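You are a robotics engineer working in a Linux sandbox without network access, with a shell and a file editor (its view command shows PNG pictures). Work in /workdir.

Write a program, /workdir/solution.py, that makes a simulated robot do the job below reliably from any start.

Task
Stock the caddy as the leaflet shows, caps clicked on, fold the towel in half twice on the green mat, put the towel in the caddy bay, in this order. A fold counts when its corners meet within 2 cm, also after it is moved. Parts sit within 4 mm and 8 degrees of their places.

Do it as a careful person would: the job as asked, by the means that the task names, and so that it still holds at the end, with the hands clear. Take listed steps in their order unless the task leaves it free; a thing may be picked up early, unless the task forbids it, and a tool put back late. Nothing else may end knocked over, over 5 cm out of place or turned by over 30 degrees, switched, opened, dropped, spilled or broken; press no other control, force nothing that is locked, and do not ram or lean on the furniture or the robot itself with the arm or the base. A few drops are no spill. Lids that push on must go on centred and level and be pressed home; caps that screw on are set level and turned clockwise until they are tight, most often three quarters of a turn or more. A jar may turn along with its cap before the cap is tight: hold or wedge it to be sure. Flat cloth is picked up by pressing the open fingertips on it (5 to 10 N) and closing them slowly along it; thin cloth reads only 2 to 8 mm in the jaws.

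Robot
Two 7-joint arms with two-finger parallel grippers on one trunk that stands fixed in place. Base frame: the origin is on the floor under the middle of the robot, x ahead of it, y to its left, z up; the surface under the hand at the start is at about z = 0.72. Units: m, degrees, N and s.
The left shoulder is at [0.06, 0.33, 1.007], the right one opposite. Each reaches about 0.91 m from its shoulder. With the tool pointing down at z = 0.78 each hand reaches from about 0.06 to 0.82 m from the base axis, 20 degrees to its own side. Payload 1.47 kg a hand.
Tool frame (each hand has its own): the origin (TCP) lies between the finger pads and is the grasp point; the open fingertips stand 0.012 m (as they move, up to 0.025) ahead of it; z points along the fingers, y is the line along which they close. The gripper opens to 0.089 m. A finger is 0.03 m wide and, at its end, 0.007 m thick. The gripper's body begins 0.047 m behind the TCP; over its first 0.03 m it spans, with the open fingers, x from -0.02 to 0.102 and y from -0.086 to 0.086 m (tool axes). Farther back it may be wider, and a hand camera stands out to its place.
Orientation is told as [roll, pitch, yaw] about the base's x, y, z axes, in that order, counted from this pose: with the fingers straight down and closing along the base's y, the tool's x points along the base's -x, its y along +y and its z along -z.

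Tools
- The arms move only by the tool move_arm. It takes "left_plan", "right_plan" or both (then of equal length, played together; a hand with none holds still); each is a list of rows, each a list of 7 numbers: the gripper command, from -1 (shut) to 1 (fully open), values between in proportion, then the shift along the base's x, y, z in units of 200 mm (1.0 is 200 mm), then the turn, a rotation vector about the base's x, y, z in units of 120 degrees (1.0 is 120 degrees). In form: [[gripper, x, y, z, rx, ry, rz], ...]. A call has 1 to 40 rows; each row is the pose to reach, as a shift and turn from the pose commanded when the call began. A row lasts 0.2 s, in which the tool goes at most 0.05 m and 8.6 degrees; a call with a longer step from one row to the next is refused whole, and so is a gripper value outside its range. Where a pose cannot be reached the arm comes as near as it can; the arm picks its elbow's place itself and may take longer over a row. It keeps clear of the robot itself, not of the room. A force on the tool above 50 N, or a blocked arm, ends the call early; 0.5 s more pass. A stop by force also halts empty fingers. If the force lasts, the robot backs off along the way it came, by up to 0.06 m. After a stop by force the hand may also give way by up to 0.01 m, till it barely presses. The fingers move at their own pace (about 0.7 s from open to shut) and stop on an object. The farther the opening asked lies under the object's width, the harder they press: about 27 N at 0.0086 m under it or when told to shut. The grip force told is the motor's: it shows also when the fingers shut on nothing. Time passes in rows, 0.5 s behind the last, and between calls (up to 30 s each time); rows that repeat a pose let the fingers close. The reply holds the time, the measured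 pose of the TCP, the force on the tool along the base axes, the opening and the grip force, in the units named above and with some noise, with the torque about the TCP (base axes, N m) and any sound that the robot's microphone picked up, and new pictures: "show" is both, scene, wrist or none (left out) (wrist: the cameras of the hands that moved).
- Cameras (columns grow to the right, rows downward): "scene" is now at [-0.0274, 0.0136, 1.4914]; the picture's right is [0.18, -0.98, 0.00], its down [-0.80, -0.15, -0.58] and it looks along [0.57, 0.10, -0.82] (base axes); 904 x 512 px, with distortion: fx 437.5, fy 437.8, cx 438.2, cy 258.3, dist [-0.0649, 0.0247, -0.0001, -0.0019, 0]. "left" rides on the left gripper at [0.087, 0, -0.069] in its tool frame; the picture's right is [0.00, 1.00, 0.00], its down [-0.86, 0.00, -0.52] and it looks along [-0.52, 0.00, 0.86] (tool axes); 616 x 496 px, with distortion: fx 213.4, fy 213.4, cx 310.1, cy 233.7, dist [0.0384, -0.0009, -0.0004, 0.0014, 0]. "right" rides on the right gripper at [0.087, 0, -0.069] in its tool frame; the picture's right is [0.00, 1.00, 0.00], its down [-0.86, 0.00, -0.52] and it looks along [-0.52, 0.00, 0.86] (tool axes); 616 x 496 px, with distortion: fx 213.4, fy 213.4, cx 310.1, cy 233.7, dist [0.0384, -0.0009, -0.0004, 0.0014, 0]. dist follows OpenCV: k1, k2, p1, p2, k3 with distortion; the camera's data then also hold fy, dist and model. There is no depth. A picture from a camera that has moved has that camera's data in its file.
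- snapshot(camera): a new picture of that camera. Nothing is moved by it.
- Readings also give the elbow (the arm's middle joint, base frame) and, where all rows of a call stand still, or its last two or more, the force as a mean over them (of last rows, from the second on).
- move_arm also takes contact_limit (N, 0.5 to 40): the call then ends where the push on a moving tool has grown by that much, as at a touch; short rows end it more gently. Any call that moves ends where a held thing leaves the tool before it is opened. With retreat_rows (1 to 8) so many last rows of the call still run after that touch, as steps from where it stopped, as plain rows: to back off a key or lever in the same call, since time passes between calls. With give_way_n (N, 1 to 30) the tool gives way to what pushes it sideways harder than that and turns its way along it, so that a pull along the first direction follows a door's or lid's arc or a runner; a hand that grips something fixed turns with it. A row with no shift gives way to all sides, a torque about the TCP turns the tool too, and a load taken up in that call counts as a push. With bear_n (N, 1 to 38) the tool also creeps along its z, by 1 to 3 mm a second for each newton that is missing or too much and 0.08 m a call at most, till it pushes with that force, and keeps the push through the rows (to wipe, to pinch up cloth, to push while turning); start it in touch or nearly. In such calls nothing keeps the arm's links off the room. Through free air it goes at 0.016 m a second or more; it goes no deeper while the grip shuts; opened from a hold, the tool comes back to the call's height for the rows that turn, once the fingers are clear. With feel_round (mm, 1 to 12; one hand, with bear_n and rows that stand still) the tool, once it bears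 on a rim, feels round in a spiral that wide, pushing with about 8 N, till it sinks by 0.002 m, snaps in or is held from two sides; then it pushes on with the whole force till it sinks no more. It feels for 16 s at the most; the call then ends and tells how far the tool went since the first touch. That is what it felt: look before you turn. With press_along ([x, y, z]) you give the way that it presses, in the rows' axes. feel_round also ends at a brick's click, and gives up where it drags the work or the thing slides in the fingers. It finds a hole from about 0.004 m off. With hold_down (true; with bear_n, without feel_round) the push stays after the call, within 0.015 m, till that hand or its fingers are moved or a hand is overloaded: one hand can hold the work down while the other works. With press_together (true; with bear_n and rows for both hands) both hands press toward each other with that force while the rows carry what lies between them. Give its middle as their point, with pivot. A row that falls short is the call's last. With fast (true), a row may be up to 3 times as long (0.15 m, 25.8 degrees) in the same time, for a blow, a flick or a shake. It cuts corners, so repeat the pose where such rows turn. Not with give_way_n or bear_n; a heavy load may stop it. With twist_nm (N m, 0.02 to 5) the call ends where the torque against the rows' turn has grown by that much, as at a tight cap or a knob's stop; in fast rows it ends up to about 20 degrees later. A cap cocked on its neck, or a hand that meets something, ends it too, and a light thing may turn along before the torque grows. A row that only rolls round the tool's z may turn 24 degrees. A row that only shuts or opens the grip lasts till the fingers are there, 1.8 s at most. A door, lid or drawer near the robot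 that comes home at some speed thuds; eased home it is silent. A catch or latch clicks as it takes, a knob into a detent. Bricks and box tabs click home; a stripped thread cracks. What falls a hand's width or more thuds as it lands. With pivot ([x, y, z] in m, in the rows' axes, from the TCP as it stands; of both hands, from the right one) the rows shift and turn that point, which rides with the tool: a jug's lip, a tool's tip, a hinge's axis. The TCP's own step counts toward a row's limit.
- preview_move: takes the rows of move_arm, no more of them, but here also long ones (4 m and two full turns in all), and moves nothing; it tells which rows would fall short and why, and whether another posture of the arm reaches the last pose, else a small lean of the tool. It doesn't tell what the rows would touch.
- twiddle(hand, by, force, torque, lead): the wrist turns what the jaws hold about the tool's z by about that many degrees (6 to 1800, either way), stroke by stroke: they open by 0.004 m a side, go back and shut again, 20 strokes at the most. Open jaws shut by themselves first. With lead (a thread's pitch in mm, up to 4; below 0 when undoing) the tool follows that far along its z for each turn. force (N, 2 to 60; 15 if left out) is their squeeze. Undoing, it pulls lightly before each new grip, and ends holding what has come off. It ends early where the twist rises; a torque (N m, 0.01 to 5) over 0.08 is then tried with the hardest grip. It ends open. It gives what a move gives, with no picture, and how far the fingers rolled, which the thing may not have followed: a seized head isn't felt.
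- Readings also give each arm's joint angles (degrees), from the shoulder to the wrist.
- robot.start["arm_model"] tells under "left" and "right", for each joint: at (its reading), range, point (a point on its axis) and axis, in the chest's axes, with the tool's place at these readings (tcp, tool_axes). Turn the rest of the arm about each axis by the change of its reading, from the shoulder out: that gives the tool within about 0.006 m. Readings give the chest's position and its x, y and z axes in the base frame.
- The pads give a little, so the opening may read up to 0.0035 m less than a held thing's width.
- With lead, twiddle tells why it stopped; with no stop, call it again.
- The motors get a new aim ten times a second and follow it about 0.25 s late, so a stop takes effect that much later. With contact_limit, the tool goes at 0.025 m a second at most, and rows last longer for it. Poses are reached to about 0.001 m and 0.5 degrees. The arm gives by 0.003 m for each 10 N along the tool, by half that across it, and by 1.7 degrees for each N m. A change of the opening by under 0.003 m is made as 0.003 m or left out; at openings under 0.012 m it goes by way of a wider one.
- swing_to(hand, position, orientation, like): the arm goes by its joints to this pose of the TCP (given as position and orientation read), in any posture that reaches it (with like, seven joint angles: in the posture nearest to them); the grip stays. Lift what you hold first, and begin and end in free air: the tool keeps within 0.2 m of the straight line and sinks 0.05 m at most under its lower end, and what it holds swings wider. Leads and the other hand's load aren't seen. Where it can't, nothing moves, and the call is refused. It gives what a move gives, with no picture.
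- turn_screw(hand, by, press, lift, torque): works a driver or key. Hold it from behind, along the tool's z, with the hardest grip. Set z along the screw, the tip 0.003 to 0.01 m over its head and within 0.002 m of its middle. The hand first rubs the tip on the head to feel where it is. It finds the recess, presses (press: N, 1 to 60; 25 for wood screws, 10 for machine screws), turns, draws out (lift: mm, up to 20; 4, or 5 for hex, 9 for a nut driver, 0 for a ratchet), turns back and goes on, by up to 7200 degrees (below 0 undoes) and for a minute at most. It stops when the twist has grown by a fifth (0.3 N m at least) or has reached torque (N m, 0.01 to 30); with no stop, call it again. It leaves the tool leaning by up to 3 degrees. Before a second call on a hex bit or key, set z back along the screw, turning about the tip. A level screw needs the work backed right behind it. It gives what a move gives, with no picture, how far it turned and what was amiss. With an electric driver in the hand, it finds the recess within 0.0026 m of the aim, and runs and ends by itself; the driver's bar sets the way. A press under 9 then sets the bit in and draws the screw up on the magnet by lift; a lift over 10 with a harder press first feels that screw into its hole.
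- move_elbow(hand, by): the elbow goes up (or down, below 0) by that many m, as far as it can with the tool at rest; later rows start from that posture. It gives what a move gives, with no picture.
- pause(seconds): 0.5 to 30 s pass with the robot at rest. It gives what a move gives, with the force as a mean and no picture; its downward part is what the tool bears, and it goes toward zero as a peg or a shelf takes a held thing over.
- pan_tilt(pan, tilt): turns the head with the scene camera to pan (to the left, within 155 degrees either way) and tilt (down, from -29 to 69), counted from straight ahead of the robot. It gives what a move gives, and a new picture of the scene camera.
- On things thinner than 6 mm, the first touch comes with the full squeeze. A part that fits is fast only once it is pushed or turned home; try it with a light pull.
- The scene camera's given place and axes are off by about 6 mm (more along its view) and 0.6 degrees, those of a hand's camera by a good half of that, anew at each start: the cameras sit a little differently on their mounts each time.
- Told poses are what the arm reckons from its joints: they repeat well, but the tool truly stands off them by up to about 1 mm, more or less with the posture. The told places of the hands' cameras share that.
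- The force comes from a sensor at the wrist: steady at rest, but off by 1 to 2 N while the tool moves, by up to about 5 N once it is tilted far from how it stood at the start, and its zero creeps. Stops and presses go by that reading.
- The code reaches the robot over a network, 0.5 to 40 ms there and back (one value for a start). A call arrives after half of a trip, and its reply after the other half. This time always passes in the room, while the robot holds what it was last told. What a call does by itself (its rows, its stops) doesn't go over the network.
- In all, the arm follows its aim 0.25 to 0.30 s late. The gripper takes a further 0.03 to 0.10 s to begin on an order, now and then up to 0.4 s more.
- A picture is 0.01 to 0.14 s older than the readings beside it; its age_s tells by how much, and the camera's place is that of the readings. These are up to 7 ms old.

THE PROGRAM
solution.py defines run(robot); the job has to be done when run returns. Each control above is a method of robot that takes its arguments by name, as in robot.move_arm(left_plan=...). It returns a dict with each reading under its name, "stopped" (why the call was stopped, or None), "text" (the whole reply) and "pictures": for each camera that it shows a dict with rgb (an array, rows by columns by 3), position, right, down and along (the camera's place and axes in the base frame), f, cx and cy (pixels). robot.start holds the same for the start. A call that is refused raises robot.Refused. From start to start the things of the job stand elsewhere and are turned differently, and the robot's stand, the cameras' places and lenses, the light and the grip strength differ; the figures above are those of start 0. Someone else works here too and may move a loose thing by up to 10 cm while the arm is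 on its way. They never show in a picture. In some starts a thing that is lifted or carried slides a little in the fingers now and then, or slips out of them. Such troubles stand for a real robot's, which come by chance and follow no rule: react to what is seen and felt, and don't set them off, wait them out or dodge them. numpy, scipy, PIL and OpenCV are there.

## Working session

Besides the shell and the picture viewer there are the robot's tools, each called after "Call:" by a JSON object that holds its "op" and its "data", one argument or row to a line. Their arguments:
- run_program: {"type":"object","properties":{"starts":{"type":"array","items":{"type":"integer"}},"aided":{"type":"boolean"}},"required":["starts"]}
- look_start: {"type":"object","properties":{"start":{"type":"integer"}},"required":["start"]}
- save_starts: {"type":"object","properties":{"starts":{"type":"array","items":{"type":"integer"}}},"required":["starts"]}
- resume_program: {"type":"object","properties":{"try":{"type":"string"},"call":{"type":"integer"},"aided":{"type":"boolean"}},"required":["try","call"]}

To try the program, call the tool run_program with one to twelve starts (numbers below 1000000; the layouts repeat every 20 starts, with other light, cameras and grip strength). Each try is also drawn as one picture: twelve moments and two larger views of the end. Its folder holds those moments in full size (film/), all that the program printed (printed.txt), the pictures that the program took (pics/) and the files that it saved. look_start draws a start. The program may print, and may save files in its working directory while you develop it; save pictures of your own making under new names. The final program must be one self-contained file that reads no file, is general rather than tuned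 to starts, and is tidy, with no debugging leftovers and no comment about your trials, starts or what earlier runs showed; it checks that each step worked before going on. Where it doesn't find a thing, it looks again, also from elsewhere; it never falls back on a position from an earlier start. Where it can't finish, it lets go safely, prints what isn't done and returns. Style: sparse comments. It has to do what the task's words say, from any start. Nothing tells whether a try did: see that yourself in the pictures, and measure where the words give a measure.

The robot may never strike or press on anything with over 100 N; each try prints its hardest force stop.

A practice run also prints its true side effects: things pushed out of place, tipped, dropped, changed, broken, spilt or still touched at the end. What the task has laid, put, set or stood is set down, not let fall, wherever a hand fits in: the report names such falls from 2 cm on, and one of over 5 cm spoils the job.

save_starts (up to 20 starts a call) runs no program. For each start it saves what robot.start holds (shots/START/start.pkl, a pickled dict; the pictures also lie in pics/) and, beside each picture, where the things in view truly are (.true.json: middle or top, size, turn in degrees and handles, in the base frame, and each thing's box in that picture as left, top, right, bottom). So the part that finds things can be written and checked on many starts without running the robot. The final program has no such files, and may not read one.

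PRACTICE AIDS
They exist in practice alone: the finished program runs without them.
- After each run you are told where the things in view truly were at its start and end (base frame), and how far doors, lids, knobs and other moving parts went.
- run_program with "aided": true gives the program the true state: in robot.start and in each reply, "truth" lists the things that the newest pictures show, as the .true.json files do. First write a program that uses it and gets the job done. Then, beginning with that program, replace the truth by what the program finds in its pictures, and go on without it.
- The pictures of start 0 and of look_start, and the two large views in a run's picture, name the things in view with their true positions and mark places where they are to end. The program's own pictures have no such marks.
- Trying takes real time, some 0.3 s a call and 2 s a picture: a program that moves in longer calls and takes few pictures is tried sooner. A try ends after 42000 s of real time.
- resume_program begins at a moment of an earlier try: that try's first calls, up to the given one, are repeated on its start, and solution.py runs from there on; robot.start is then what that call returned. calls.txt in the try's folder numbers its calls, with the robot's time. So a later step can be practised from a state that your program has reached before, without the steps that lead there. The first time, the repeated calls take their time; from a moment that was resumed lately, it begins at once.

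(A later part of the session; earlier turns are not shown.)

Call:
{"op": "run_program", "data": {
  "starts": [380,382,383,384,385,386,389,390,391,394,395,397],
  "aided": true
}}

```text
start 380: the program ran to its end; ended at 950 s after 491 calls; force stops 0; side effects: kit towel is still touched; picture: runs/056_start380/film.png
truly, at the start (base frame, m): cleaning caddy middle [0.64, -0.042, 0.738], turned -91.0 degrees; air duster can middle [0.457, 0.109, 0.8], turned -141.0 degrees; wipes pot middle [0.469, -0.127, 0.761], turned 5.0 degrees; blue spray bottle middle [0.367, 0.034, 0.772], turned 158.0 degrees; green spray bottle middle [0.481, 0.011, 0.772], turned -17.0 degrees; swab tube middle [0.387, 0.1, 0.759], turned 162.0 degrees; keyboard brush middle [0.346, -0.156, 0.76], turned -71.0 degrees; label remover bottle middle [0.323, 0.108, 0.757], turned -101.0 degrees; blue spray cap middle [0.344, -0.104, 0.733], turned 50.0 degrees; green spray cap middle [0.372, -0.278, 0.733], turned -128.0 degrees; red spray cap middle [0.436, -0.066, 0.733], turned -24.0 degrees; teal pot lid middle [0.407, -0.209, 0.728], turned 98.0 degrees; towel middle [0.52, 0.37, 0.741], its own corners [[0.562, 0.406, 0.723], [0.575, 0.302, 0.741], [0.547, 0.266, 0.723], [0.405, 0.326, 0.723]], 25% lying open; green mat top [0.56, 0.35, 0.722], turned -90.0 degrees; caddy bay top [0.64, 0.028, 0.725], turned -91.0 degrees
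truly, at the end (base frame, m): cleaning caddy middle [0.64, -0.042, 0.738], turned -90.0 degrees; air duster can middle [0.712, -0.111, 0.805], turned -141.0 degrees; wipes pot middle [0.71, -0.181, 0.766], turned 4.0 degrees; blue spray bottle middle [0.64, -0.11, 0.777], turned 158.0 degrees; green spray bottle middle [0.64, -0.181, 0.777], turned -16.0 degrees; swab tube middle [0.57, -0.098, 0.764], turned 162.0 degrees; keyboard brush middle [0.569, -0.145, 0.765], turned -70.0 degrees; label remover bottle middle [0.57, -0.19, 0.762], turned -101.0 degrees; blue spray cap middle [0.64, -0.11, 0.821], turned 1.0 degrees; green spray cap middle [0.64, -0.181, 0.821], turned -118.0 degrees; red spray cap middle [0.712, -0.111, 0.878], turned -25.0 degrees; teal pot lid middle [0.71, -0.181, 0.804], turned 98.0 degrees; towel middle [0.534, 0.367, 0.728], its own corners [[0.337, 0.276, 0.751], [0.441, 0.484, 0.725], [0.727, 0.437, 0.724], [0.668, 0.204, 0.723]], 74% lying open; caddy bay top [0.64, 0.028, 0.725], turned -90.0 degrees

start 382: the program ran to its end; ended at 1091 s after 618 calls; force stops 0; side effects: kit towel is still touched; picture: runs/056_start382/film.png
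truly, at the start (base frame, m): cleaning caddy middle [0.645, -0.17, 0.738], turned -88.0 degrees; air duster can middle [0.42, 0.004, 0.8], turned -12.0 degrees; wipes pot middle [0.436, -0.22, 0.761], turned 5.0 degrees; blue spray bottle middle [0.393, -0.152, 0.772], turned -2.0 degrees; green spray bottle middle [0.479, -0.127, 0.772], turned -2.0 degrees; swab tube middle [0.351, -0.301, 0.759], turned 92.0 degrees; keyboard brush middle [0.384, -0.356, 0.76], turned -135.0 degrees; label remover bottle middle [0.39, -0.065, 0.757], turned 38.0 degrees; blue spray cap middle [0.34, -0.101, 0.733], turned 177.0 degrees; green spray cap middle [0.37, -0.242, 0.733], turned -146.0 degrees; red spray cap middle [0.327, -0.353, 0.733], turned -12.0 degrees; teal pot lid middle [0.472, -0.326, 0.728], turned -70.0 degrees; towel middle [0.505, 0.295, 0.74], its own corners [[0.535, 0.346, 0.723], [0.598, 0.261, 0.76], [0.581, 0.204, 0.723], [0.371, 0.29, 0.723]], 30% lying open; green mat top [0.56, 0.25, 0.722], turned -90.0 degrees; caddy bay top [0.643, -0.1, 0.725], turned -88.0 degrees
truly, at the end (base frame, m): cleaning caddy middle [0.645, -0.17, 0.738], turned -88.0 degrees; air duster can middle [0.719, -0.236, 0.805], turned -12.0 degrees; wipes pot middle [0.721, -0.306, 0.766], turned 5.0 degrees; blue spray bottle middle [0.648, -0.239, 0.777], turned -2.0 degrees; green spray bottle middle [0.65, -0.309, 0.777], turned -2.0 degrees; swab tube middle [0.575, -0.229, 0.764], turned 108.0 degrees; keyboard brush middle [0.577, -0.275, 0.765], turned -135.0 degrees; label remover bottle middle [0.579, -0.32, 0.762], turned 38.0 degrees; blue spray cap middle [0.648, -0.239, 0.821], turned 173.0 degrees; green spray cap middle [0.65, -0.309, 0.821],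 turned -150.0 degrees; red spray cap middle [0.719, -0.236, 0.878], turned 177.0 degrees; teal pot lid middle [0.721, -0.306, 0.804], turned -70.0 degrees; towel middle [0.64, -0.153, 0.749], its own corners [[0.669, -0.078, 0.728], [0.672, -0.079, 0.726], [0.689, -0.095, 0.726], [0.681, -0.084, 0.738]], 15% lying open; caddy bay top [0.643, -0.1, 0.725], turned -88.0 degrees; leaflet middle [0.968, -0.036, 0.853], turned -87.0 degrees
Looking again: the blue cap is not where it was.

start 383: the program ran to its end; ended at 1207 s after 697 calls; force stops 0; side effects: kit towel on the floor; picture: runs/056_start383/film.png
truly, at the start (base frame, m): cleaning caddy middle [0.641, -0.196, 0.738], turned -93.0 degrees; air duster can middle [0.468, -0.001, 0.8], turned 73.0 degrees; wipes pot middle [0.439, -0.258, 0.761], turned 18.0 degrees; blue spray bottle middle [0.473, -0.161, 0.772], turned -34.0 degrees; green spray bottle middle [0.407, -0.075, 0.772], turned 11.0 degrees; swab tube middle [0.347, -0.109, 0.759], turned -91.0 degrees; keyboard brush middle [0.395, -0.354, 0.76], turned -154.0 degrees; label remover bottle middle [0.465, -0.101, 0.757], turned 14.0 degrees; blue spray cap middle [0.333, -0.241, 0.733], turned 173.0 degrees; green spray cap middle [0.455, -0.341, 0.733], turned 17.0 degrees; red spray cap middle [0.407, -0.164, 0.733], turned -59.0 degrees; teal pot lid middle [0.332, -0.345, 0.728], turned -174.0 degrees; towel middle [0.565, 0.224, 0.74], its own corners [[0.59, 0.273, 0.723], [0.652, 0.198, 0.754], [0.633, 0.128, 0.723], [0.428, 0.217, 0.723]], 29% lying open; green mat top [0.56, 0.25, 0.722], turned -90.0 degrees; caddy bay top [0.645, -0.126, 0.725], turned -93.0 degrees
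truly, at the end (base frame, m): cleaning caddy middle [0.643, -0.197, 0.738], turned -92.0 degrees; air duster can middle [0.713, -0.269, 0.805], turned 77.0 degrees; wipes pot middle [0.709, -0.339, 0.766], turned 28.0 degrees; blue spray bottle middle [0.473, -0.161, 0.772], turned -34.0 degrees; green spray bottle middle [0.407, -0.075, 0.772], turned 11.0 degrees; swab tube middle [0.347, -0.109, 0.759], turned -91.0 degrees; keyboard brush middle [0.395, -0.354, 0.76], turned -154.0 degrees; label remover bottle middle [0.465, -0.101, 0.757], turned 14.0 degrees; blue spray cap middle [0.333, -0.241, 0.733], turned 173.0 degrees; green spray cap middle [0.455, -0.341, 0.733], turned 17.0 degrees; red spray cap middle [0.713, -0.265, 0.882], turned -62.0 degrees; teal pot lid middle [0.709, -0.339, 0.804], turned 152.0 degrees; towel middle [0.359, -0.058, 0.024], its own corners [[0.365, -0.109, 0.001], [0.429, -0.081, 0.005], [0.491, -0.038, 0.002], [0.374, -0.085, 0.001]], 26% lying open; green mat top [0.56, 0.25, 0.722], turned -90.0 degrees; caddy bay top [0.645, -0.127, 0.725], turned -92.0 degrees
Looking again: the lid did not go in.
FAILED the red cap did not click on
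Looking again: a hand did not get there.
Looking again: the towel is not where it was.
Looking again: the towel is not where it was.
Looking again: the towel is not where it was.
Looking again: the towel is not where it was.
Looking again: the towel is not where it was.
Looking again: the towel is not where it was.
Looking again: the towel is not where it was.
Looking again: the towel is not where it was.
Looking again: the towel is not where it was.
Looking again: the towel is not where it was.
Looking again: the towel is not where it was.
Looking again: the towel is not where it was.
Looking again: the towel is not where it was.
Looking again: the towel is not where it was.
Looking again: the towel is not where it was.
Looking again: the towel is not where it was.
Looking again: the towel is not where it was.
Looking again: the towel is not where it was.
Looking again: the towel is not where it was.
Looking again: the towel is not where it was.
Looking again: the towel is not where it was.
Looking again: the towel is not where it was.
Looking again: the towel is not where it was.
Looking again: the towel is not where it was.
Looking again: the towel is not where it was.
Looking again: the towel is not where it was.
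Looking again: the towel is not where it was.
Looking again: the towel is not where it was.
Looking again: the towel is not where it was.
Looking again: the towel is not where it was.
Looking again: the towel is not where it was.
Looking again: the towel is not where it was.
Looking again: the towel is not where it was.
Looking again: the towel is not where it was.
Looking again: the towel is not where it was.
Looking again: the towel is not where it was.
Looking again: the towel is not where it was.

start 384: the program ran to its end; ended at 963 s after 511 calls; force stops 0; side effects: kit towel is still touched; picture: runs/056_start384/film.png
truly, at the start (base frame, m): cleaning caddy middle [0.712, -0.107, 0.738], turned -90.0 degrees; air duster can middle [0.504, 0.025, 0.8], turned -10.0 degrees; wipes pot middle [0.51, -0.196, 0.761], turned 1.0 degrees; blue spray bottle middle [0.426, -0.161, 0.772], turned 122.0 degrees; green spray bottle middle [0.491, -0.116, 0.772], turned -172.0 degrees; swab tube middle [0.429, 0.027, 0.759], turned 146.0 degrees; keyboard brush middle [0.558, -0.055, 0.76], turned -102.0 degrees; label remover bottle middle [0.433, -0.075, 0.757], turned -59.0 degrees; blue spray cap middle [0.378, 0.045, 0.733], turned -86.0 degrees; green spray cap middle [0.376, -0.075, 0.733], turned 171.0 degrees; red spray cap middle [0.404, -0.221, 0.733], turned 87.0 degrees; teal pot lid middle [0.417, -0.298, 0.728], turned -109.0 degrees; towel middle [0.621, 0.333, 0.74], its own corners [[0.655, 0.371, 0.723], [0.702, 0.286, 0.728], [0.678, 0.247, 0.726], [0.483, 0.344, 0.723]], 30% lying open; green mat top [0.61, 0.3, 0.722], turned -90.0 degrees; caddy bay top [0.712, -0.037, 0.725], turned -90.0 degrees
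truly, at the end (base frame, m): cleaning caddy middle [0.713, -0.108, 0.738], turned -90.0 degrees; air duster can middle [0.785, -0.176, 0.805], turned -10.0 degrees; wipes pot middle [0.785, -0.247, 0.766], turned 1.0 degrees; blue spray bottle middle [0.714, -0.177, 0.777], turned 122.0 degrees; green spray bottle middle [0.713, -0.247, 0.777], turned -172.0 degrees; swab tube middle [0.642, -0.166, 0.764], turned 146.0 degrees; keyboard brush middle [0.642, -0.211, 0.765], turned -103.0 degrees; label remover bottle middle [0.643, -0.257, 0.762], turned -59.0 degrees; blue spray cap middle [0.714, -0.177, 0.821], turned -88.0 degrees; green spray cap middle [0.713, -0.247, 0.821], turned 173.0 degrees; red spray cap middle [0.785, -0.176, 0.878], turned 72.0 degrees; teal pot lid middle [0.785, -0.247, 0.804], turned -109.0 degrees; towel middle [0.585, 0.32, 0.727], its own corners [[0.385, 0.219, 0.752], [0.478, 0.481, 0.723], [0.772, 0.399, 0.723], [0.714, 0.143, 0.73]], 89% lying open; green mat top [0.61, 0.3, 0.722], turned -90.0 degrees; caddy bay top [0.712, -0.038, 0.725], turned -90.0 degrees

start 385: the program ran to its end; ended at 933 s after 487 calls; force stops 0; side effects: kit towel is still touched; picture: runs/056_start385/film.png
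truly, at the start (base frame, m): cleaning caddy middle [0.7, -0.185, 0.738], turned -89.0 degrees; air duster can middle [0.458, -0.03, 0.8], turned -7.0 degrees; wipes pot middle [0.449, -0.215, 0.761], turned -173.0 degrees; blue spray bottle middle [0.54, -0.165, 0.772], turned -4.0 degrees; green spray bottle middle [0.473, -0.101, 0.772], turned 92.0 degrees; swab tube middle [0.428, -0.155, 0.759], turned -88.0 degrees; keyboard brush middle [0.49, -0.297, 0.76], turned 47.0 degrees; label remover bottle middle [0.39, -0.03, 0.757], turned 13.0 degrees; blue spray cap middle [0.523, -0.03, 0.733], turned -146.0 degrees; green spray cap middle [0.517, -0.238, 0.733], turned 106.0 degrees; red spray cap middle [0.408, -0.314, 0.733], turned -41.0 degrees; teal pot lid middle [0.49, -0.371, 0.728], turned 178.0 degrees; towel middle [0.615, 0.231, 0.74], its own corners [[0.645, 0.286, 0.723], [0.687, 0.172, 0.748], [0.696, 0.148, 0.723], [0.453, 0.239, 0.723]], 32% lying open; green mat top [0.61, 0.25, 0.722], turned -90.0 degrees; caddy bay top [0.699, -0.115, 0.725], turned -89.0 degrees
truly, at the end (base frame, m): cleaning caddy middle [0.7, -0.184, 0.738], turned -89.0 degrees; air duster can middle [0.773, -0.252, 0.805], turned -7.0 degrees; wipes pot middle [0.773, -0.323, 0.766], turned -172.0 degrees; blue spray bottle middle [0.702, -0.254, 0.777], turned -4.0 degrees; green spray bottle middle [0.703, -0.324, 0.777], turned 92.0 degrees; swab tube middle [0.631, -0.242, 0.764], turned -88.0 degrees; keyboard brush middle [0.631, -0.289, 0.765], turned 47.0 degrees; label remover bottle middle [0.632, -0.335, 0.762], turned 13.0 degrees; blue spray cap middle [0.702, -0.254, 0.821], turned -154.0 degrees; green spray cap middle [0.703, -0.324, 0.821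], turned 75.0 degrees; red spray cap middle [0.773, -0.252, 0.878], turned -71.0 degrees; teal pot lid middle [0.773, -0.323, 0.804], turned 178.0 degrees; towel middle [0.579, 0.272, 0.727], its own corners [[0.778, 0.383, 0.723], [0.705, 0.109, 0.723], [0.406, 0.18, 0.744], [0.445, 0.425, 0.723]], 85% lying open; green mat top [0.61, 0.25, 0.722], turned -90.0 degrees; caddy bay top [0.699, -0.114, 0.725], turned -89.0 degrees

start 386: the program ran to its end; ended at 945 s after 509 calls; force stops 0; side effects: kit towel is still touched; picture: runs/056_start386/film.png
truly, at the start (base frame, m): cleaning caddy middle [0.735, -0.253, 0.738], turned -86.0 degrees; air duster can middle [0.465, -0.091, 0.8], turned 73.0 degrees; wipes pot middle [0.559, -0.374, 0.761], turned -7.0 degrees; blue spray bottle middle [0.554, -0.262, 0.772], turned -156.0 degrees; green spray bottle middle [0.55, -0.121, 0.772], turned -168.0 degrees; swab tube middle [0.481, -0.355, 0.759], turned -14.0 degrees; keyboard brush middle [0.423, -0.186, 0.76], turned -38.0 degrees; label remover bottle middle [0.487, -0.176, 0.757], turned -178.0 degrees; blue spray cap middle [0.555, -0.185, 0.733], turned 131.0 degrees; green spray cap middle [0.489, -0.267, 0.733], turned -48.0 degrees; red spray cap middle [0.446, -0.414, 0.733], turned -52.0 degrees; teal pot lid middle [0.557, -0.458, 0.728], turned -10.0 degrees; towel middle [0.63, 0.098, 0.74], its own corners [[0.65, 0.141, 0.723], [0.716, 0.068, 0.752], [0.704, 0.002, 0.723], [0.507, 0.107, 0.723]], 29% lying open; caddy bay top [0.729, -0.184, 0.725], turned -86.0 degrees
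truly, at the end (base frame, m): cleaning caddy middle [0.735, -0.254, 0.738], turned -86.0 degrees; air duster can middle [0.812, -0.317, 0.805], turned 73.0 degrees; wipes pot middle [0.818, -0.387, 0.766], turned -6.0 degrees; blue spray bottle middle [0.741, -0.323, 0.777], turned -156.0 degrees; green spray bottle middle [0.746, -0.393, 0.777], turned -173.0 degrees; swab tube middle [0.669, -0.315, 0.764], turned -14.0 degrees; keyboard brush middle [0.672, -0.362, 0.765], turned -38.0 degrees; label remover bottle middle [0.675, -0.408, 0.762], turned -178.0 degrees; blue spray cap middle [0.741, -0.323, 0.821], turned 130.0 degrees; green spray cap middle [0.746, -0.393, 0.821], turned -48.0 degrees; red spray cap middle [0.812, -0.317, 0.878], turned -53.0 degrees; teal pot lid middle [0.818, -0.387, 0.804], turned -10.0 degrees; towel middle [0.567, 0.189, 0.73], its own corners [[0.409, 0.052, 0.748], [0.677, 0.021, 0.723], [0.701, 0.33, 0.74], [0.46, 0.305, 0.729]], 68% lying open; caddy bay top [0.73, -0.184, 0.725], turned -86.0 degrees

start 389: the program ran to its end; ended at 1201 s after 610 calls; force stops 0; side effects: kit towel is still touched; picture: runs/056_start389/film.png
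truly, at the start (base frame, m): cleaning caddy middle [0.631, -0.169, 0.738], turned 88.0 degrees; air duster can middle [0.461, 0.017, 0.8], turned -13.0 degrees; wipes pot middle [0.429, -0.263, 0.761], turned 1.0 degrees; blue spray bottle middle [0.391, -0.149, 0.772], turned -78.0 degrees; green spray bottle middle [0.466, -0.053, 0.772], turned -83.0 degrees; swab tube middle [0.394, -0.005, 0.759], turned -16.0 degrees; keyboard brush middle [0.354, -0.305, 0.76], turned -98.0 degrees; label remover bottle middle [0.354, -0.091, 0.757], turned -143.0 degrees; blue spray cap middle [0.481, -0.135, 0.733], turned 1.0 degrees; green spray cap middle [0.336, -0.21, 0.733], turned 55.0 degrees; red spray cap middle [0.321, -0.372, 0.733], turned -138.0 degrees; teal pot lid middle [0.445, -0.343, 0.728], turned -147.0 degrees; towel middle [0.544, 0.229, 0.745], its own corners [[0.581, 0.255, 0.723], [0.578, 0.144, 0.744], [0.582, 0.116, 0.725], [0.492, 0.307, 0.79]], 21% lying open; caddy bay top [0.629, -0.239, 0.725], turned 88.0 degrees
truly, at the end (base frame, m): cleaning caddy middle [0.631, -0.169, 0.738], turned 88.0 degrees; air duster can middle [0.561, -0.097, 0.805], turned -14.0 degrees; wipes pot middle [0.563, -0.029, 0.766], turned 1.0 degrees; blue spray bottle middle [0.634, -0.1, 0.777], turned -78.0 degrees; green spray bottle middle [0.636, -0.03, 0.777], turned -83.0 degrees; swab tube middle [0.704, -0.114, 0.764], turned -18.0 degrees; keyboard brush middle [0.705, -0.068, 0.765], turned -99.0 degrees; label remover bottle middle [0.706, -0.022, 0.762], turned -143.0 degrees; blue spray cap middle [0.634, -0.1, 0.821], turned 15.0 degrees; green spray cap middle [0.636, -0.03, 0.821], turned 55.0 degrees; red spray cap middle [0.561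, -0.097, 0.878], turned -152.0 degrees; teal pot lid middle [0.563, -0.029, 0.804], turned -147.0 degrees; towel middle [0.445, 0.3, 0.73], its own corners [[0.498, 0.168, 0.736], [0.558, 0.431, 0.723], [0.557, 0.396, 0.728], [0.467, 0.168, 0.733]], 45% lying open; caddy bay top [0.629, -0.239, 0.725], turned 88.0 degrees
Looking again: the swab tube did not go in.
Looking again: the fingers did not get all layers.

start 390: the program ran to its end; ended at 985 s after 528 calls; force stops 0; side effects: kit towel is still touched; picture: runs/056_start390/film.png
truly, at the start (base frame, m): cleaning caddy middle [0.755, -0.104, 0.738], turned -89.0 degrees; air duster can middle [0.54, 0.046, 0.8], turned -5.0 degrees; wipes pot middle [0.565, -0.176, 0.761], turned -11.0 degrees; blue spray bottle middle [0.568, -0.1, 0.772], turned -2.0 degrees; green spray bottle middle [0.56, -0.028, 0.772], turned -45.0 degrees; swab tube middle [0.438, -0.042, 0.759], turned 131.0 degrees; keyboard brush middle [0.481, -0.299, 0.76], turned 176.0 degrees; label remover bottle middle [0.469, 0.014, 0.757], turned 67.0 degrees; blue spray cap middle [0.5, -0.192, 0.733], turned 155.0 degrees; green spray cap middle [0.487, -0.121, 0.733], turned -139.0 degrees; red spray cap middle [0.43, -0.222, 0.733], turned -71.0 degrees; teal pot lid middle [0.544, -0.27, 0.728], turned -122.0 degrees; towel middle [0.651, 0.348, 0.741], its own corners [[0.686, 0.389, 0.723], [0.717, 0.287, 0.736], [0.708, 0.254, 0.723], [0.525, 0.357, 0.723]], 28% lying open; green mat top [0.66, 0.3, 0.722], turned -90.0 degrees; caddy bay top [0.753, -0.034, 0.725], turned -89.0 degrees
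truly, at the end (base frame, m): cleaning caddy middle [0.755, -0.104, 0.738], turned -88.0 degrees; air duster can middle [0.829, -0.17, 0.805], turned -5.0 degrees; wipes pot middle [0.831, -0.24, 0.766], turned -11.0 degrees; blue spray bottle middle [0.757, -0.173, 0.777], turned -1.0 degrees; green spray bottle middle [0.759, -0.243, 0.777], turned -60.0 degrees; swab tube middle [0.686, -0.162, 0.764], turned 131.0 degrees; keyboard brush middle [0.688, -0.21, 0.765], turned 177.0 degrees; label remover bottle middle [0.689, -0.255, 0.762], turned 67.0 degrees; blue spray cap middle [0.757, -0.173, 0.821], turned 154.0 degrees; green spray cap middle [0.759, -0.243, 0.821], turned -140.0 degrees; red spray cap middle [0.829, -0.17, 0.878], turned -71.0 degrees; teal pot lid middle [0.831, -0.24, 0.804], turned 164.0 degrees; towel middle [0.616, 0.297, 0.729], its own corners [[0.495, 0.48, 0.732], [0.431, 0.227, 0.766], [0.72, 0.126, 0.739], [0.788, 0.358, 0.74]], 82% lying open; green mat top [0.66, 0.3, 0.722], turned -90.0 degrees; caddy bay top [0.753, -0.034, 0.725], turned -88.0 degrees

start 391: the program ran to its end; ended at 1201 s after 707 calls; force stops 0; side effects: kit towel is still touched; picture: runs/056_start391/film.png
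truly, at the start (base frame, m): cleaning caddy middle [0.648, -0.208, 0.738], turned -92.0 degrees; air duster can middle [0.444, -0.073, 0.8], turned 5.0 degrees; wipes pot middle [0.465, -0.314, 0.761], turned 143.0 degrees; blue spray bottle middle [0.389, -0.174, 0.772], turned 22.0 degrees; green spray bottle middle [0.466, -0.202, 0.772], turned -15.0 degrees; swab tube middle [0.411, -0.233, 0.759], turned -4.0 degrees; keyboard brush middle [0.387, -0.323, 0.76], turned -53.0 degrees; label remover bottle middle [0.459, -0.138, 0.757], turned -73.0 degrees; blue spray cap middle [0.348, -0.09, 0.733], turned 55.0 degrees; green spray cap middle [0.335, -0.405, 0.733], turned -4.0 degrees; red spray cap middle [0.347, -0.239, 0.733], turned 142.0 degrees; teal pot lid middle [0.43, -0.395, 0.728], turned 97.0 degrees; towel middle [0.527, 0.119, 0.74], its own corners [[0.548, 0.159, 0.723], [0.592, 0.056, 0.742], [0.606, 0.028, 0.729], [0.427, 0.14, 0.723]], 27% lying open; green mat top [0.56, 0.2, 0.722], turned -90.0 degrees; caddy bay top [0.65, -0.138, 0.725], turned -92.0 degrees
truly, at the end (base frame, m): cleaning caddy middle [0.648, -0.208, 0.738], turned -92.0 degrees; air duster can middle [0.718, -0.279, 0.805], turned 5.0 degrees; wipes pot middle [0.714, -0.35, 0.766], turned 143.0 degrees; blue spray bottle middle [0.646, -0.277, 0.777], turned 22.0 degrees; green spray bottle middle [0.644, -0.347, 0.777], turned -15.0 degrees; swab tube middle [0.576, -0.264, 0.764], turned -4.0 degrees; keyboard brush middle [0.574, -0.309, 0.765], turned -53.0 degrees; label remover bottle middle [0.574, -0.355, 0.762], turned -73.0 degrees; blue spray cap middle [0.646, -0.277, 0.821], turned 53.0 degrees; green spray cap middle [0.644, -0.347, 0.821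], turned -3.0 degrees; red spray cap middle [0.718, -0.279, 0.878], turned 67.0 degrees; teal pot lid middle [0.714, -0.35, 0.804], turned 82.0 degrees; towel middle [0.288, 0.55, 0.971], its own corners [[0.327, 0.61, 0.879], [0.328, 0.543, 0.887], [0.309, 0.571, 0.876], [0.315, 0.591, 0.874]], 12% lying open; green mat top [0.56, 0.2, 0.722], turned -90.0 degrees; caddy bay top [0.65, -0.138, 0.725], turned -92.0 degrees
Looking again: the fingers caught no cloth.
Looking again: the fingers caught no cloth.
Looking again: the fingers caught no cloth.
Looking again: the fingers caught no cloth.
Looking again: the fingers caught no cloth.
Looking again: the fingers caught no cloth.
Looking again: the fingers caught no cloth.
Looking again: the fingers caught no cloth.
Looking again: the fingers caught no cloth.
Looking again: the fingers caught no cloth.
Looking again: the fingers caught no cloth.
Looking again: the fingers caught no cloth.
Looking again: the fingers caught no cloth.
Looking again: the fingers caught no cloth.
Looking again: the fingers caught no cloth.
Looking again: the fingers caught no cloth.
Looking again: the fingers caught no cloth.
Looking again: the fingers caught no cloth.
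Looking again: the fingers caught no cloth.
Looking again: the fingers caught no cloth.
Looking again: the fingers caught no cloth.
Looking again: the fingers caught no cloth.
Looking again: the fingers caught no cloth.
Looking again: the fingers caught no cloth.
Looking again: the fingers caught no cloth.
Looking again: the fingers caught no cloth.
Looking again: the fingers caught no cloth.
Looking again: the fingers caught no cloth.
Looking again: the fingers caught no cloth.
Looking again: the fingers caught no cloth.
Looking again: the fingers caught no cloth.
Looking again: the fingers caught no cloth.
Looking again: the fingers caught no cloth.
Looking again: the fingers caught no cloth.
Looking again: the fingers caught no cloth.
Looking again: the fingers caught no cloth.
Looking again: the fingers caught no cloth.
Looking again: the fingers caught no cloth.
Looking again: the fingers caught no cloth.
Looking again: the fingers caught no cloth.
Looking again: the fingers caught no cloth.
Looking again: the fingers caught no cloth.
Looking again: the fingers caught no cloth.
Looking again: the fingers caught no cloth.
Looking again: the fingers caught no cloth.

start 394: the program ran to its end; ended at 1201 s after 725 calls; force stops 0; side effects: none; picture: runs/056_start394/film.png
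truly, at the start (base frame, m): cleaning caddy middle [0.702, -0.304, 0.738], turned -87.0 degrees; air duster can middle [0.508, -0.107, 0.8], turned -18.0 degrees; wipes pot middle [0.464, -0.347, 0.761], turned -8.0 degrees; blue spray bottle middle [0.478, -0.254, 0.772], turned 46.0 degrees; green spray bottle middle [0.525, -0.189, 0.772], turned -12.0 degrees; swab tube middle [0.405, -0.098, 0.759], turned -36.0 degrees; keyboard brush middle [0.404, -0.481, 0.76], turned -95.0 degrees; label remover bottle middle [0.387, -0.222, 0.757], turned -91.0 degrees; blue spray cap middle [0.468, -0.181, 0.733], turned -152.0 degrees; green spray cap middle [0.395, -0.277, 0.733], turned -98.0 degrees; red spray cap middle [0.391, -0.342, 0.733], turned 101.0 degrees; teal pot lid middle [0.489, -0.443, 0.728], turned -171.0 degrees; towel middle [0.568, 0.113, 0.741], its own corners [[0.582, 0.162, 0.723], [0.657, 0.074, 0.753], [0.656, 0.046, 0.723], [0.425, 0.087, 0.723]], 29% lying open; caddy bay top [0.698, -0.234, 0.725], turned -87.0 degrees
truly, at the end (base frame, m): cleaning caddy middle [0.702, -0.304, 0.738], turned -87.0 degrees; air duster can middle [0.776, -0.369, 0.805], turned -18.0 degrees; wipes pot middle [0.78, -0.439, 0.766], turned -8.0 degrees; blue spray bottle middle [0.705, -0.373, 0.777], turned 46.0 degrees; green spray bottle middle [0.709, -0.443, 0.777], turned -15.0 degrees; swab tube middle [0.635, -0.364, 0.764], turned -36.0 degrees; keyboard brush middle [0.637, -0.412, 0.765], turned -99.0 degrees; label remover bottle middle [0.639, -0.456, 0.762], turned -90.0 degrees; blue spray cap middle [0.705, -0.373, 0.821], turned 129.0 degrees; green spray cap middle [0.709, -0.443, 0.821], turned -149.0 degrees; red spray cap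 middle [0.776, -0.369, 0.878], turned 57.0 degrees; teal pot lid middle [0.78, -0.439, 0.804], turned -174.0 degrees; towel middle [0.683, -0.194, 0.741], its own corners [[0.803, -0.182, 0.734], [0.739, -0.236, 0.727], [0.581, -0.068, 0.723], [0.618, -0.059, 0.721]], 32% lying open; green mat top [0.61, 0.15, 0.722], turned -90.0 degrees; caddy bay top [0.698, -0.234, 0.725], turned -87.0 degrees
again: the fingers caught no cloth.
Looking again: the fingers caught no cloth.
Looking again: the fingers caught no cloth.
Looking again: the fingers caught no cloth.
Looking again: the fingers caught no cloth.
Looking again: the fingers caught no cloth.
Looking again: the fingers caught no cloth.
Looking again: the fingers caught no cloth.
Looking again: the fingers caught no cloth.
Looking again: the fingers caught no cloth.
Looking again: the fingers caught no cloth.
Looking again: the fingers caught no cloth.
Looking again: the fingers caught no cloth.
Looking again: the fingers caught no cloth.
Looking again: the fingers caught no cloth.
Looking again: the fingers caught no cloth.
Looking again: the fingers caught no cloth.
Looking again: the fingers caught no cloth.
Looking again: the fingers caught no cloth.
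Looking again: the fingers caught no cloth.
Looking again: the fingers caught no cloth.
Looking again: the fingers caught no cloth.
Looking again: the fingers caught no cloth.
Looking again: the fingers caught no cloth.
Looking again: the fingers caught no cloth.
Looking again: the fingers caught no cloth.
Looking again: the fingers caught no cloth.
Looking again: the fingers caught no cloth.
Looking again: the fingers caught no cloth.
Looking again: the fingers caught no cloth.
Looking again: the fingers caught no cloth.
Looking again: the fingers caught no cloth.
Looking again: the fingers caught no cloth.
Looking again: the fingers caught no cloth.
Looking again: the fingers caught no cloth.
Looking again: the fingers caught no cloth.
Looking again: the fingers caught no cloth.
Looking again: the fingers caught no cloth.
Looking again: the fingers caught no cloth.
Looking again: the fingers caught no cloth.
Looking again: the fingers caught no cloth.
Looking again: the fingers caught no cloth.
Looking again: the fingers caught no cloth.
Looking again: the fingers caught no cloth.
Looking again: the fingers caught no cloth.
Looking again: the fingers caught no cloth.
Looking again: the fingers caught no cloth.
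Looking again: the fingers caught no cloth.
Looking again: the fingers caught no cloth.
Looking again: the fingers caught no cloth.
Looking again: the fingers caught no cloth.
Looking again: the fingers caught no cloth.
Looking again: the fingers caught no cloth.
Looking again: the fingers caught no cloth.
Looking again: the fingers caught no cloth.
Looking again: the fingers caught no cloth.
Looking again: the fingers caught no cloth.

start 395: the program ran to its end; ended at 935 s after 487 calls; force stops 0; side effects: kit towel is still touched; picture: runs/056_start395/film.png
truly, at the start (base frame, m): cleaning caddy middle [0.652, -0.126, 0.738], turned -92.0 degrees; air duster can middle [0.465, -0.022, 0.8], turned -8.0 degrees; wipes pot middle [0.413, -0.218, 0.761], turned 5.0 degrees; blue spray bottle middle [0.478, -0.119, 0.772], turned -7.0 degrees; green spray bottle middle [0.485, 0.048, 0.772], turned 103.0 degrees; swab tube middle [0.422, -0.13, 0.759], turned -150.0 degrees; keyboard brush middle [0.372, 0.018, 0.76], turned -93.0 degrees; label remover bottle middle [0.386, -0.075, 0.757], turned -169.0 degrees; blue spray cap middle [0.335, -0.034, 0.733], turned 3.0 degrees; green spray cap middle [0.365, -0.155, 0.733], turned -125.0 degrees; red spray cap middle [0.341, -0.326, 0.733], turned -68.0 degrees; teal pot lid middle [0.42, -0.298, 0.728], turned 41.0 degrees; towel middle [0.565, 0.335, 0.741], its own corners [[0.599, 0.368, 0.723], [0.631, 0.27, 0.746], [0.583, 0.212, 0.723], [0.521, 0.313, 0.761]], 25% lying open; green mat top [0.56, 0.3, 0.722], turned -90.0 degrees; caddy bay top [0.655, -0.056, 0.725], turned -92.0 degrees
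truly, at the end (base frame, m): cleaning caddy middle [0.652, -0.126, 0.738], turned -92.0 degrees; air duster can middle [0.465, -0.022, 0.8], turned -8.0 degrees; wipes pot middle [0.413, -0.218, 0.761], turned 5.0 degrees; blue spray bottle middle [0.478, -0.119, 0.772], turned -7.0 degrees; green spray bottle middle [0.485, 0.048, 0.772], turned 103.0 degrees; swab tube middle [0.422, -0.13, 0.759], turned -150.0 degrees; keyboard brush middle [0.372, 0.018, 0.76], turned -93.0 degrees; label remover bottle middle [0.386, -0.075, 0.757], turned -169.0 degrees; blue spray cap middle [0.335, -0.034, 0.733], turned 3.0 degrees; green spray cap middle [0.365, -0.155, 0.733], turned -125.0 degrees; red spray cap middle [0.341, -0.326, 0.733], turned -68.0 degrees; teal pot lid middle [0.42, -0.298, 0.728], turned 41.0 degrees; towel middle [0.534, 0.321, 0.725], its own corners [[0.393, 0.486, 0.73], [0.343, 0.226, 0.758], [0.672, 0.17, 0.723], [0.732, 0.437, 0.723]], 92% lying open; caddy bay top [0.655, -0.056, 0.725], turned -92.0 degrees
FAILED the pot was not found

start 397: the program ran to its end; ended at 1101 s after 606 calls; force stops 0; side effects: none; picture: runs/056_start397/film.png
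truly, at the start (base frame, m): cleaning caddy middle [0.645, -0.308, 0.738], turned -89.0 degrees; air duster can middle [0.463, -0.149, 0.8], turned -7.0 degrees; wipes pot middle [0.468, -0.441, 0.761], turned -11.0 degrees; blue spray bottle middle [0.362, -0.391, 0.772], turned -86.0 degrees; green spray bottle middle [0.481, -0.323, 0.772], turned 175.0 degrees; swab tube middle [0.335, -0.276, 0.759], turned -61.0 degrees; keyboard brush middle [0.399, -0.442, 0.76], turned 94.0 degrees; label remover bottle middle [0.469, -0.215, 0.757], turned 117.0 degrees; blue spray cap middle [0.431, -0.516, 0.733], turned 69.0 degrees; green spray cap middle [0.359, -0.176, 0.733], turned -107.0 degrees; red spray cap middle [0.407, -0.326, 0.733], turned -163.0 degrees; teal pot lid middle [0.335, -0.48, 0.728], turned -79.0 degrees; towel middle [0.571, 0.037, 0.741], its own corners [[0.601, 0.079, 0.723], [0.619, -0.04, 0.736], [0.638, -0.054, 0.723], [0.43, 0.056, 0.723]], 30% lying open; green mat top [0.56, 0.1, 0.722], turned -90.0 degrees; caddy bay top [0.644, -0.238, 0.725], turned -89.0 degrees
truly, at the end (base frame, m): cleaning caddy middle [0.646, -0.308, 0.738], turned -89.0 degrees; air duster can middle [0.72, -0.375, 0.805], turned -7.0 degrees; wipes pot middle [0.72, -0.445, 0.766], turned -11.0 degrees; blue spray bottle middle [0.648, -0.376, 0.777], turned -41.0 degrees; green spray bottle middle [0.649, -0.447, 0.777], turned 175.0 degrees; swab tube middle [0.577, -0.366, 0.764], turned -45.0 degrees; keyboard brush middle [0.577, -0.413, 0.765], turned 94.0 degrees; label remover bottle middle [0.579, -0.458, 0.762], turned 117.0 degrees; blue spray cap middle [0.648, -0.376, 0.821], turned 69.0 degrees; green spray cap middle [0.649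, -0.447, 0.821], turned -107.0 degrees; red spray cap middle [0.72, -0.375, 0.878], turned 167.0 degrees; teal pot lid middle [0.72, -0.445, 0.804], turned -79.0 degrees; towel middle [0.649, -0.256, 0.731], its own corners [[0.727, -0.179, 0.745], [0.744, -0.207, 0.726], [0.74, -0.191, 0.729], [0.723, -0.184, 0.738]], 26% lying open; green mat top [0.56, 0.1, 0.722], turned -90.0 degrees; caddy bay top [0.644, -0.238, 0.725], turned -89.0 degrees
```

```bash
cd /workdir; for s in 380 382 383 384 385 386 389 390 391 394 395 397; do echo "== $s"; grep -h "^STEP\|DONE\|BAY\|STOCKED\|FAILED\|MISSED\|SEATS" runs/056_start$s/log.txt | cut -c1-170 | awk '{k=$1 $3 $4 $5 $6 $7; c[k]++; if (c[k]<5) print}' | head -34; done
```

```text
== 380
SEATS []
STOCKED 299.1
STEP 342.2 loose
STEP 489.7 loose
STEP 633.9 loose
STEP 787.3 loose
FAILED time
== 382
MISSED the blue cap is not where it was
SEATS []
STOCKED 370.2
STEP 413.8 loose
STEP 559.6 loose
STEP 599.9 strip
STEP 696.5 packet
STEP 696.5 spoilt
STEP 894.1 loose
STEP 939.0 strip
STEP 1001.2 packet
STEP 1065.6 packet
STEP 1065.6 spoilt
FAILED time
== 383
MISSED the lid did not go in
FAILED the red cap did not click on
STOCKED 236.2
STEP 280.0 loose
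STEP 416.4 loose
STEP 455.1 strip
STEP 534.5 packet
STEP 608.2 packet
   BAY 613.1 plies [[-7, -9], [-5, -42], [9, -30]] z [4, 4, 4, 4] max 43 seen top [2, 1] corner [-6, 2] lowest 
DONE 618.0
STEP 618.0 spoilt
MISSED 688.1 a hand did not get there
STEP 700.0 loose
MISSED 705.9 the towel is not where it was
STEP 713.3 loose
MISSED 719.1 the towel is not where it was
MISSED 732.5 the towel is not where it was
MISSED 745.7 the towel is not where it was
FAILED time
== 384
SEATS []
STOCKED 308.1
STEP 354.9 loose
STEP 504.5 loose
STEP 545.9 strip
STEP 655.7 packet
STEP 655.7 spoilt
STEP 948.8 loose
FAILED time
== 385
SEATS []
STOCKED 287.8
STEP 330.7 loose
STEP 481.0 loose
STEP 520.4 strip
STEP 589.4 packet
STEP 677.0 packet
STEP 677.0 spoilt
STEP 911.4 loose
FAILED time
== 386
SEATS []
STOCKED 296.6
STEP 344.7 loose
STEP 489.9 loose
STEP 533.4 strip
STEP 606.5 packet
STEP 606.5 spoilt
STEP 925.1 loose
FAILED time
== 389
MISSED the swab tube did not go in
SEATS []
STOCKED 334.1
STEP 379.3 loose
STEP 533.3 loose
STEP 701.1 loose
STEP 749.4 strip
STEP 808.4 spoilt
STEP 1067.9 loose
STEP 1112.8 strip
MISSED 1175.1 the fingers did not get all layers
STEP 1180.3 spoilt
FAILED time
== 390
SEATS []
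STOCKED 310.1
STEP 354.4 loose
STEP 500.6 loose
STEP 545.0 strip
STEP 615.1 packet
STEP 615.1 spoilt
STEP 828.6 loose
STEP 970.4 loose
FAILED time
== 391
SEATS []
STOCKED 281.1
STEP 324.4 loose
STEP 475.3 loose
STEP 518.3 strip
STEP 596.9 packet
STEP 666.1 packet
STEP 666.1 spoilt
STEP 911.5 loose
STEP 947.3 strip
STEP 1014.4 packet
STEP 1083.7 packet
STEP 1083.7 spoilt
MISSED 1083.7 the fingers caught no cloth
STEP 1086.3 spoilt
MISSED 1086.3 the fingers caught no cloth
STEP 1089.0 spoilt
MISSED 1089.0 the fingers caught no cloth
MISSED 1091.6 the fingers caught no cloth
FAILED time
== 394
MISSED the blue cap slipped out
MISSED the brush did not go in
SEATS []
STOCKED 388.7
STEP 434.4 loose
STEP 585.5 loose
STEP 631.2 strip
STEP 701.4 packet
STEP 781.0 packet
STEP 781.0 spoilt
MISSED 781.0 the fingers caught no cloth
STEP 784.0 spoilt
MISSED 784.0 the fingers caught no cloth
STEP 787.0 spoilt
MISSED 787.0 the fingers caught no cloth
STEP 789.9 spoilt
MISSED 789.9 the fingers caught no cloth
FAILED time
== 395
FAILED the pot was not found
STOCKED 86.8
STEP 132.1 loose
STEP 281.0 loose
STEP 422.6 loose
STEP 466.0 strip
STEP 558.8 packet
STEP 558.8 spoilt
STEP 766.6 loose
FAILED time
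== 397
SEATS []
STOCKED 287.3
STEP 330.8 loose
STEP 469.1 loose
STEP 612.0 loose
STEP 761.0 loose
STEP 941.0 strip
STEP 1040.9 packet
STEP 1092.2 packet
   BAY 1096.3 plies [[5, -4], [12, 13], [28, 16]] z [23, 16, 7, 4] max 38 seen top [2, -2] corner [3, 17] lowest 
DONE
```

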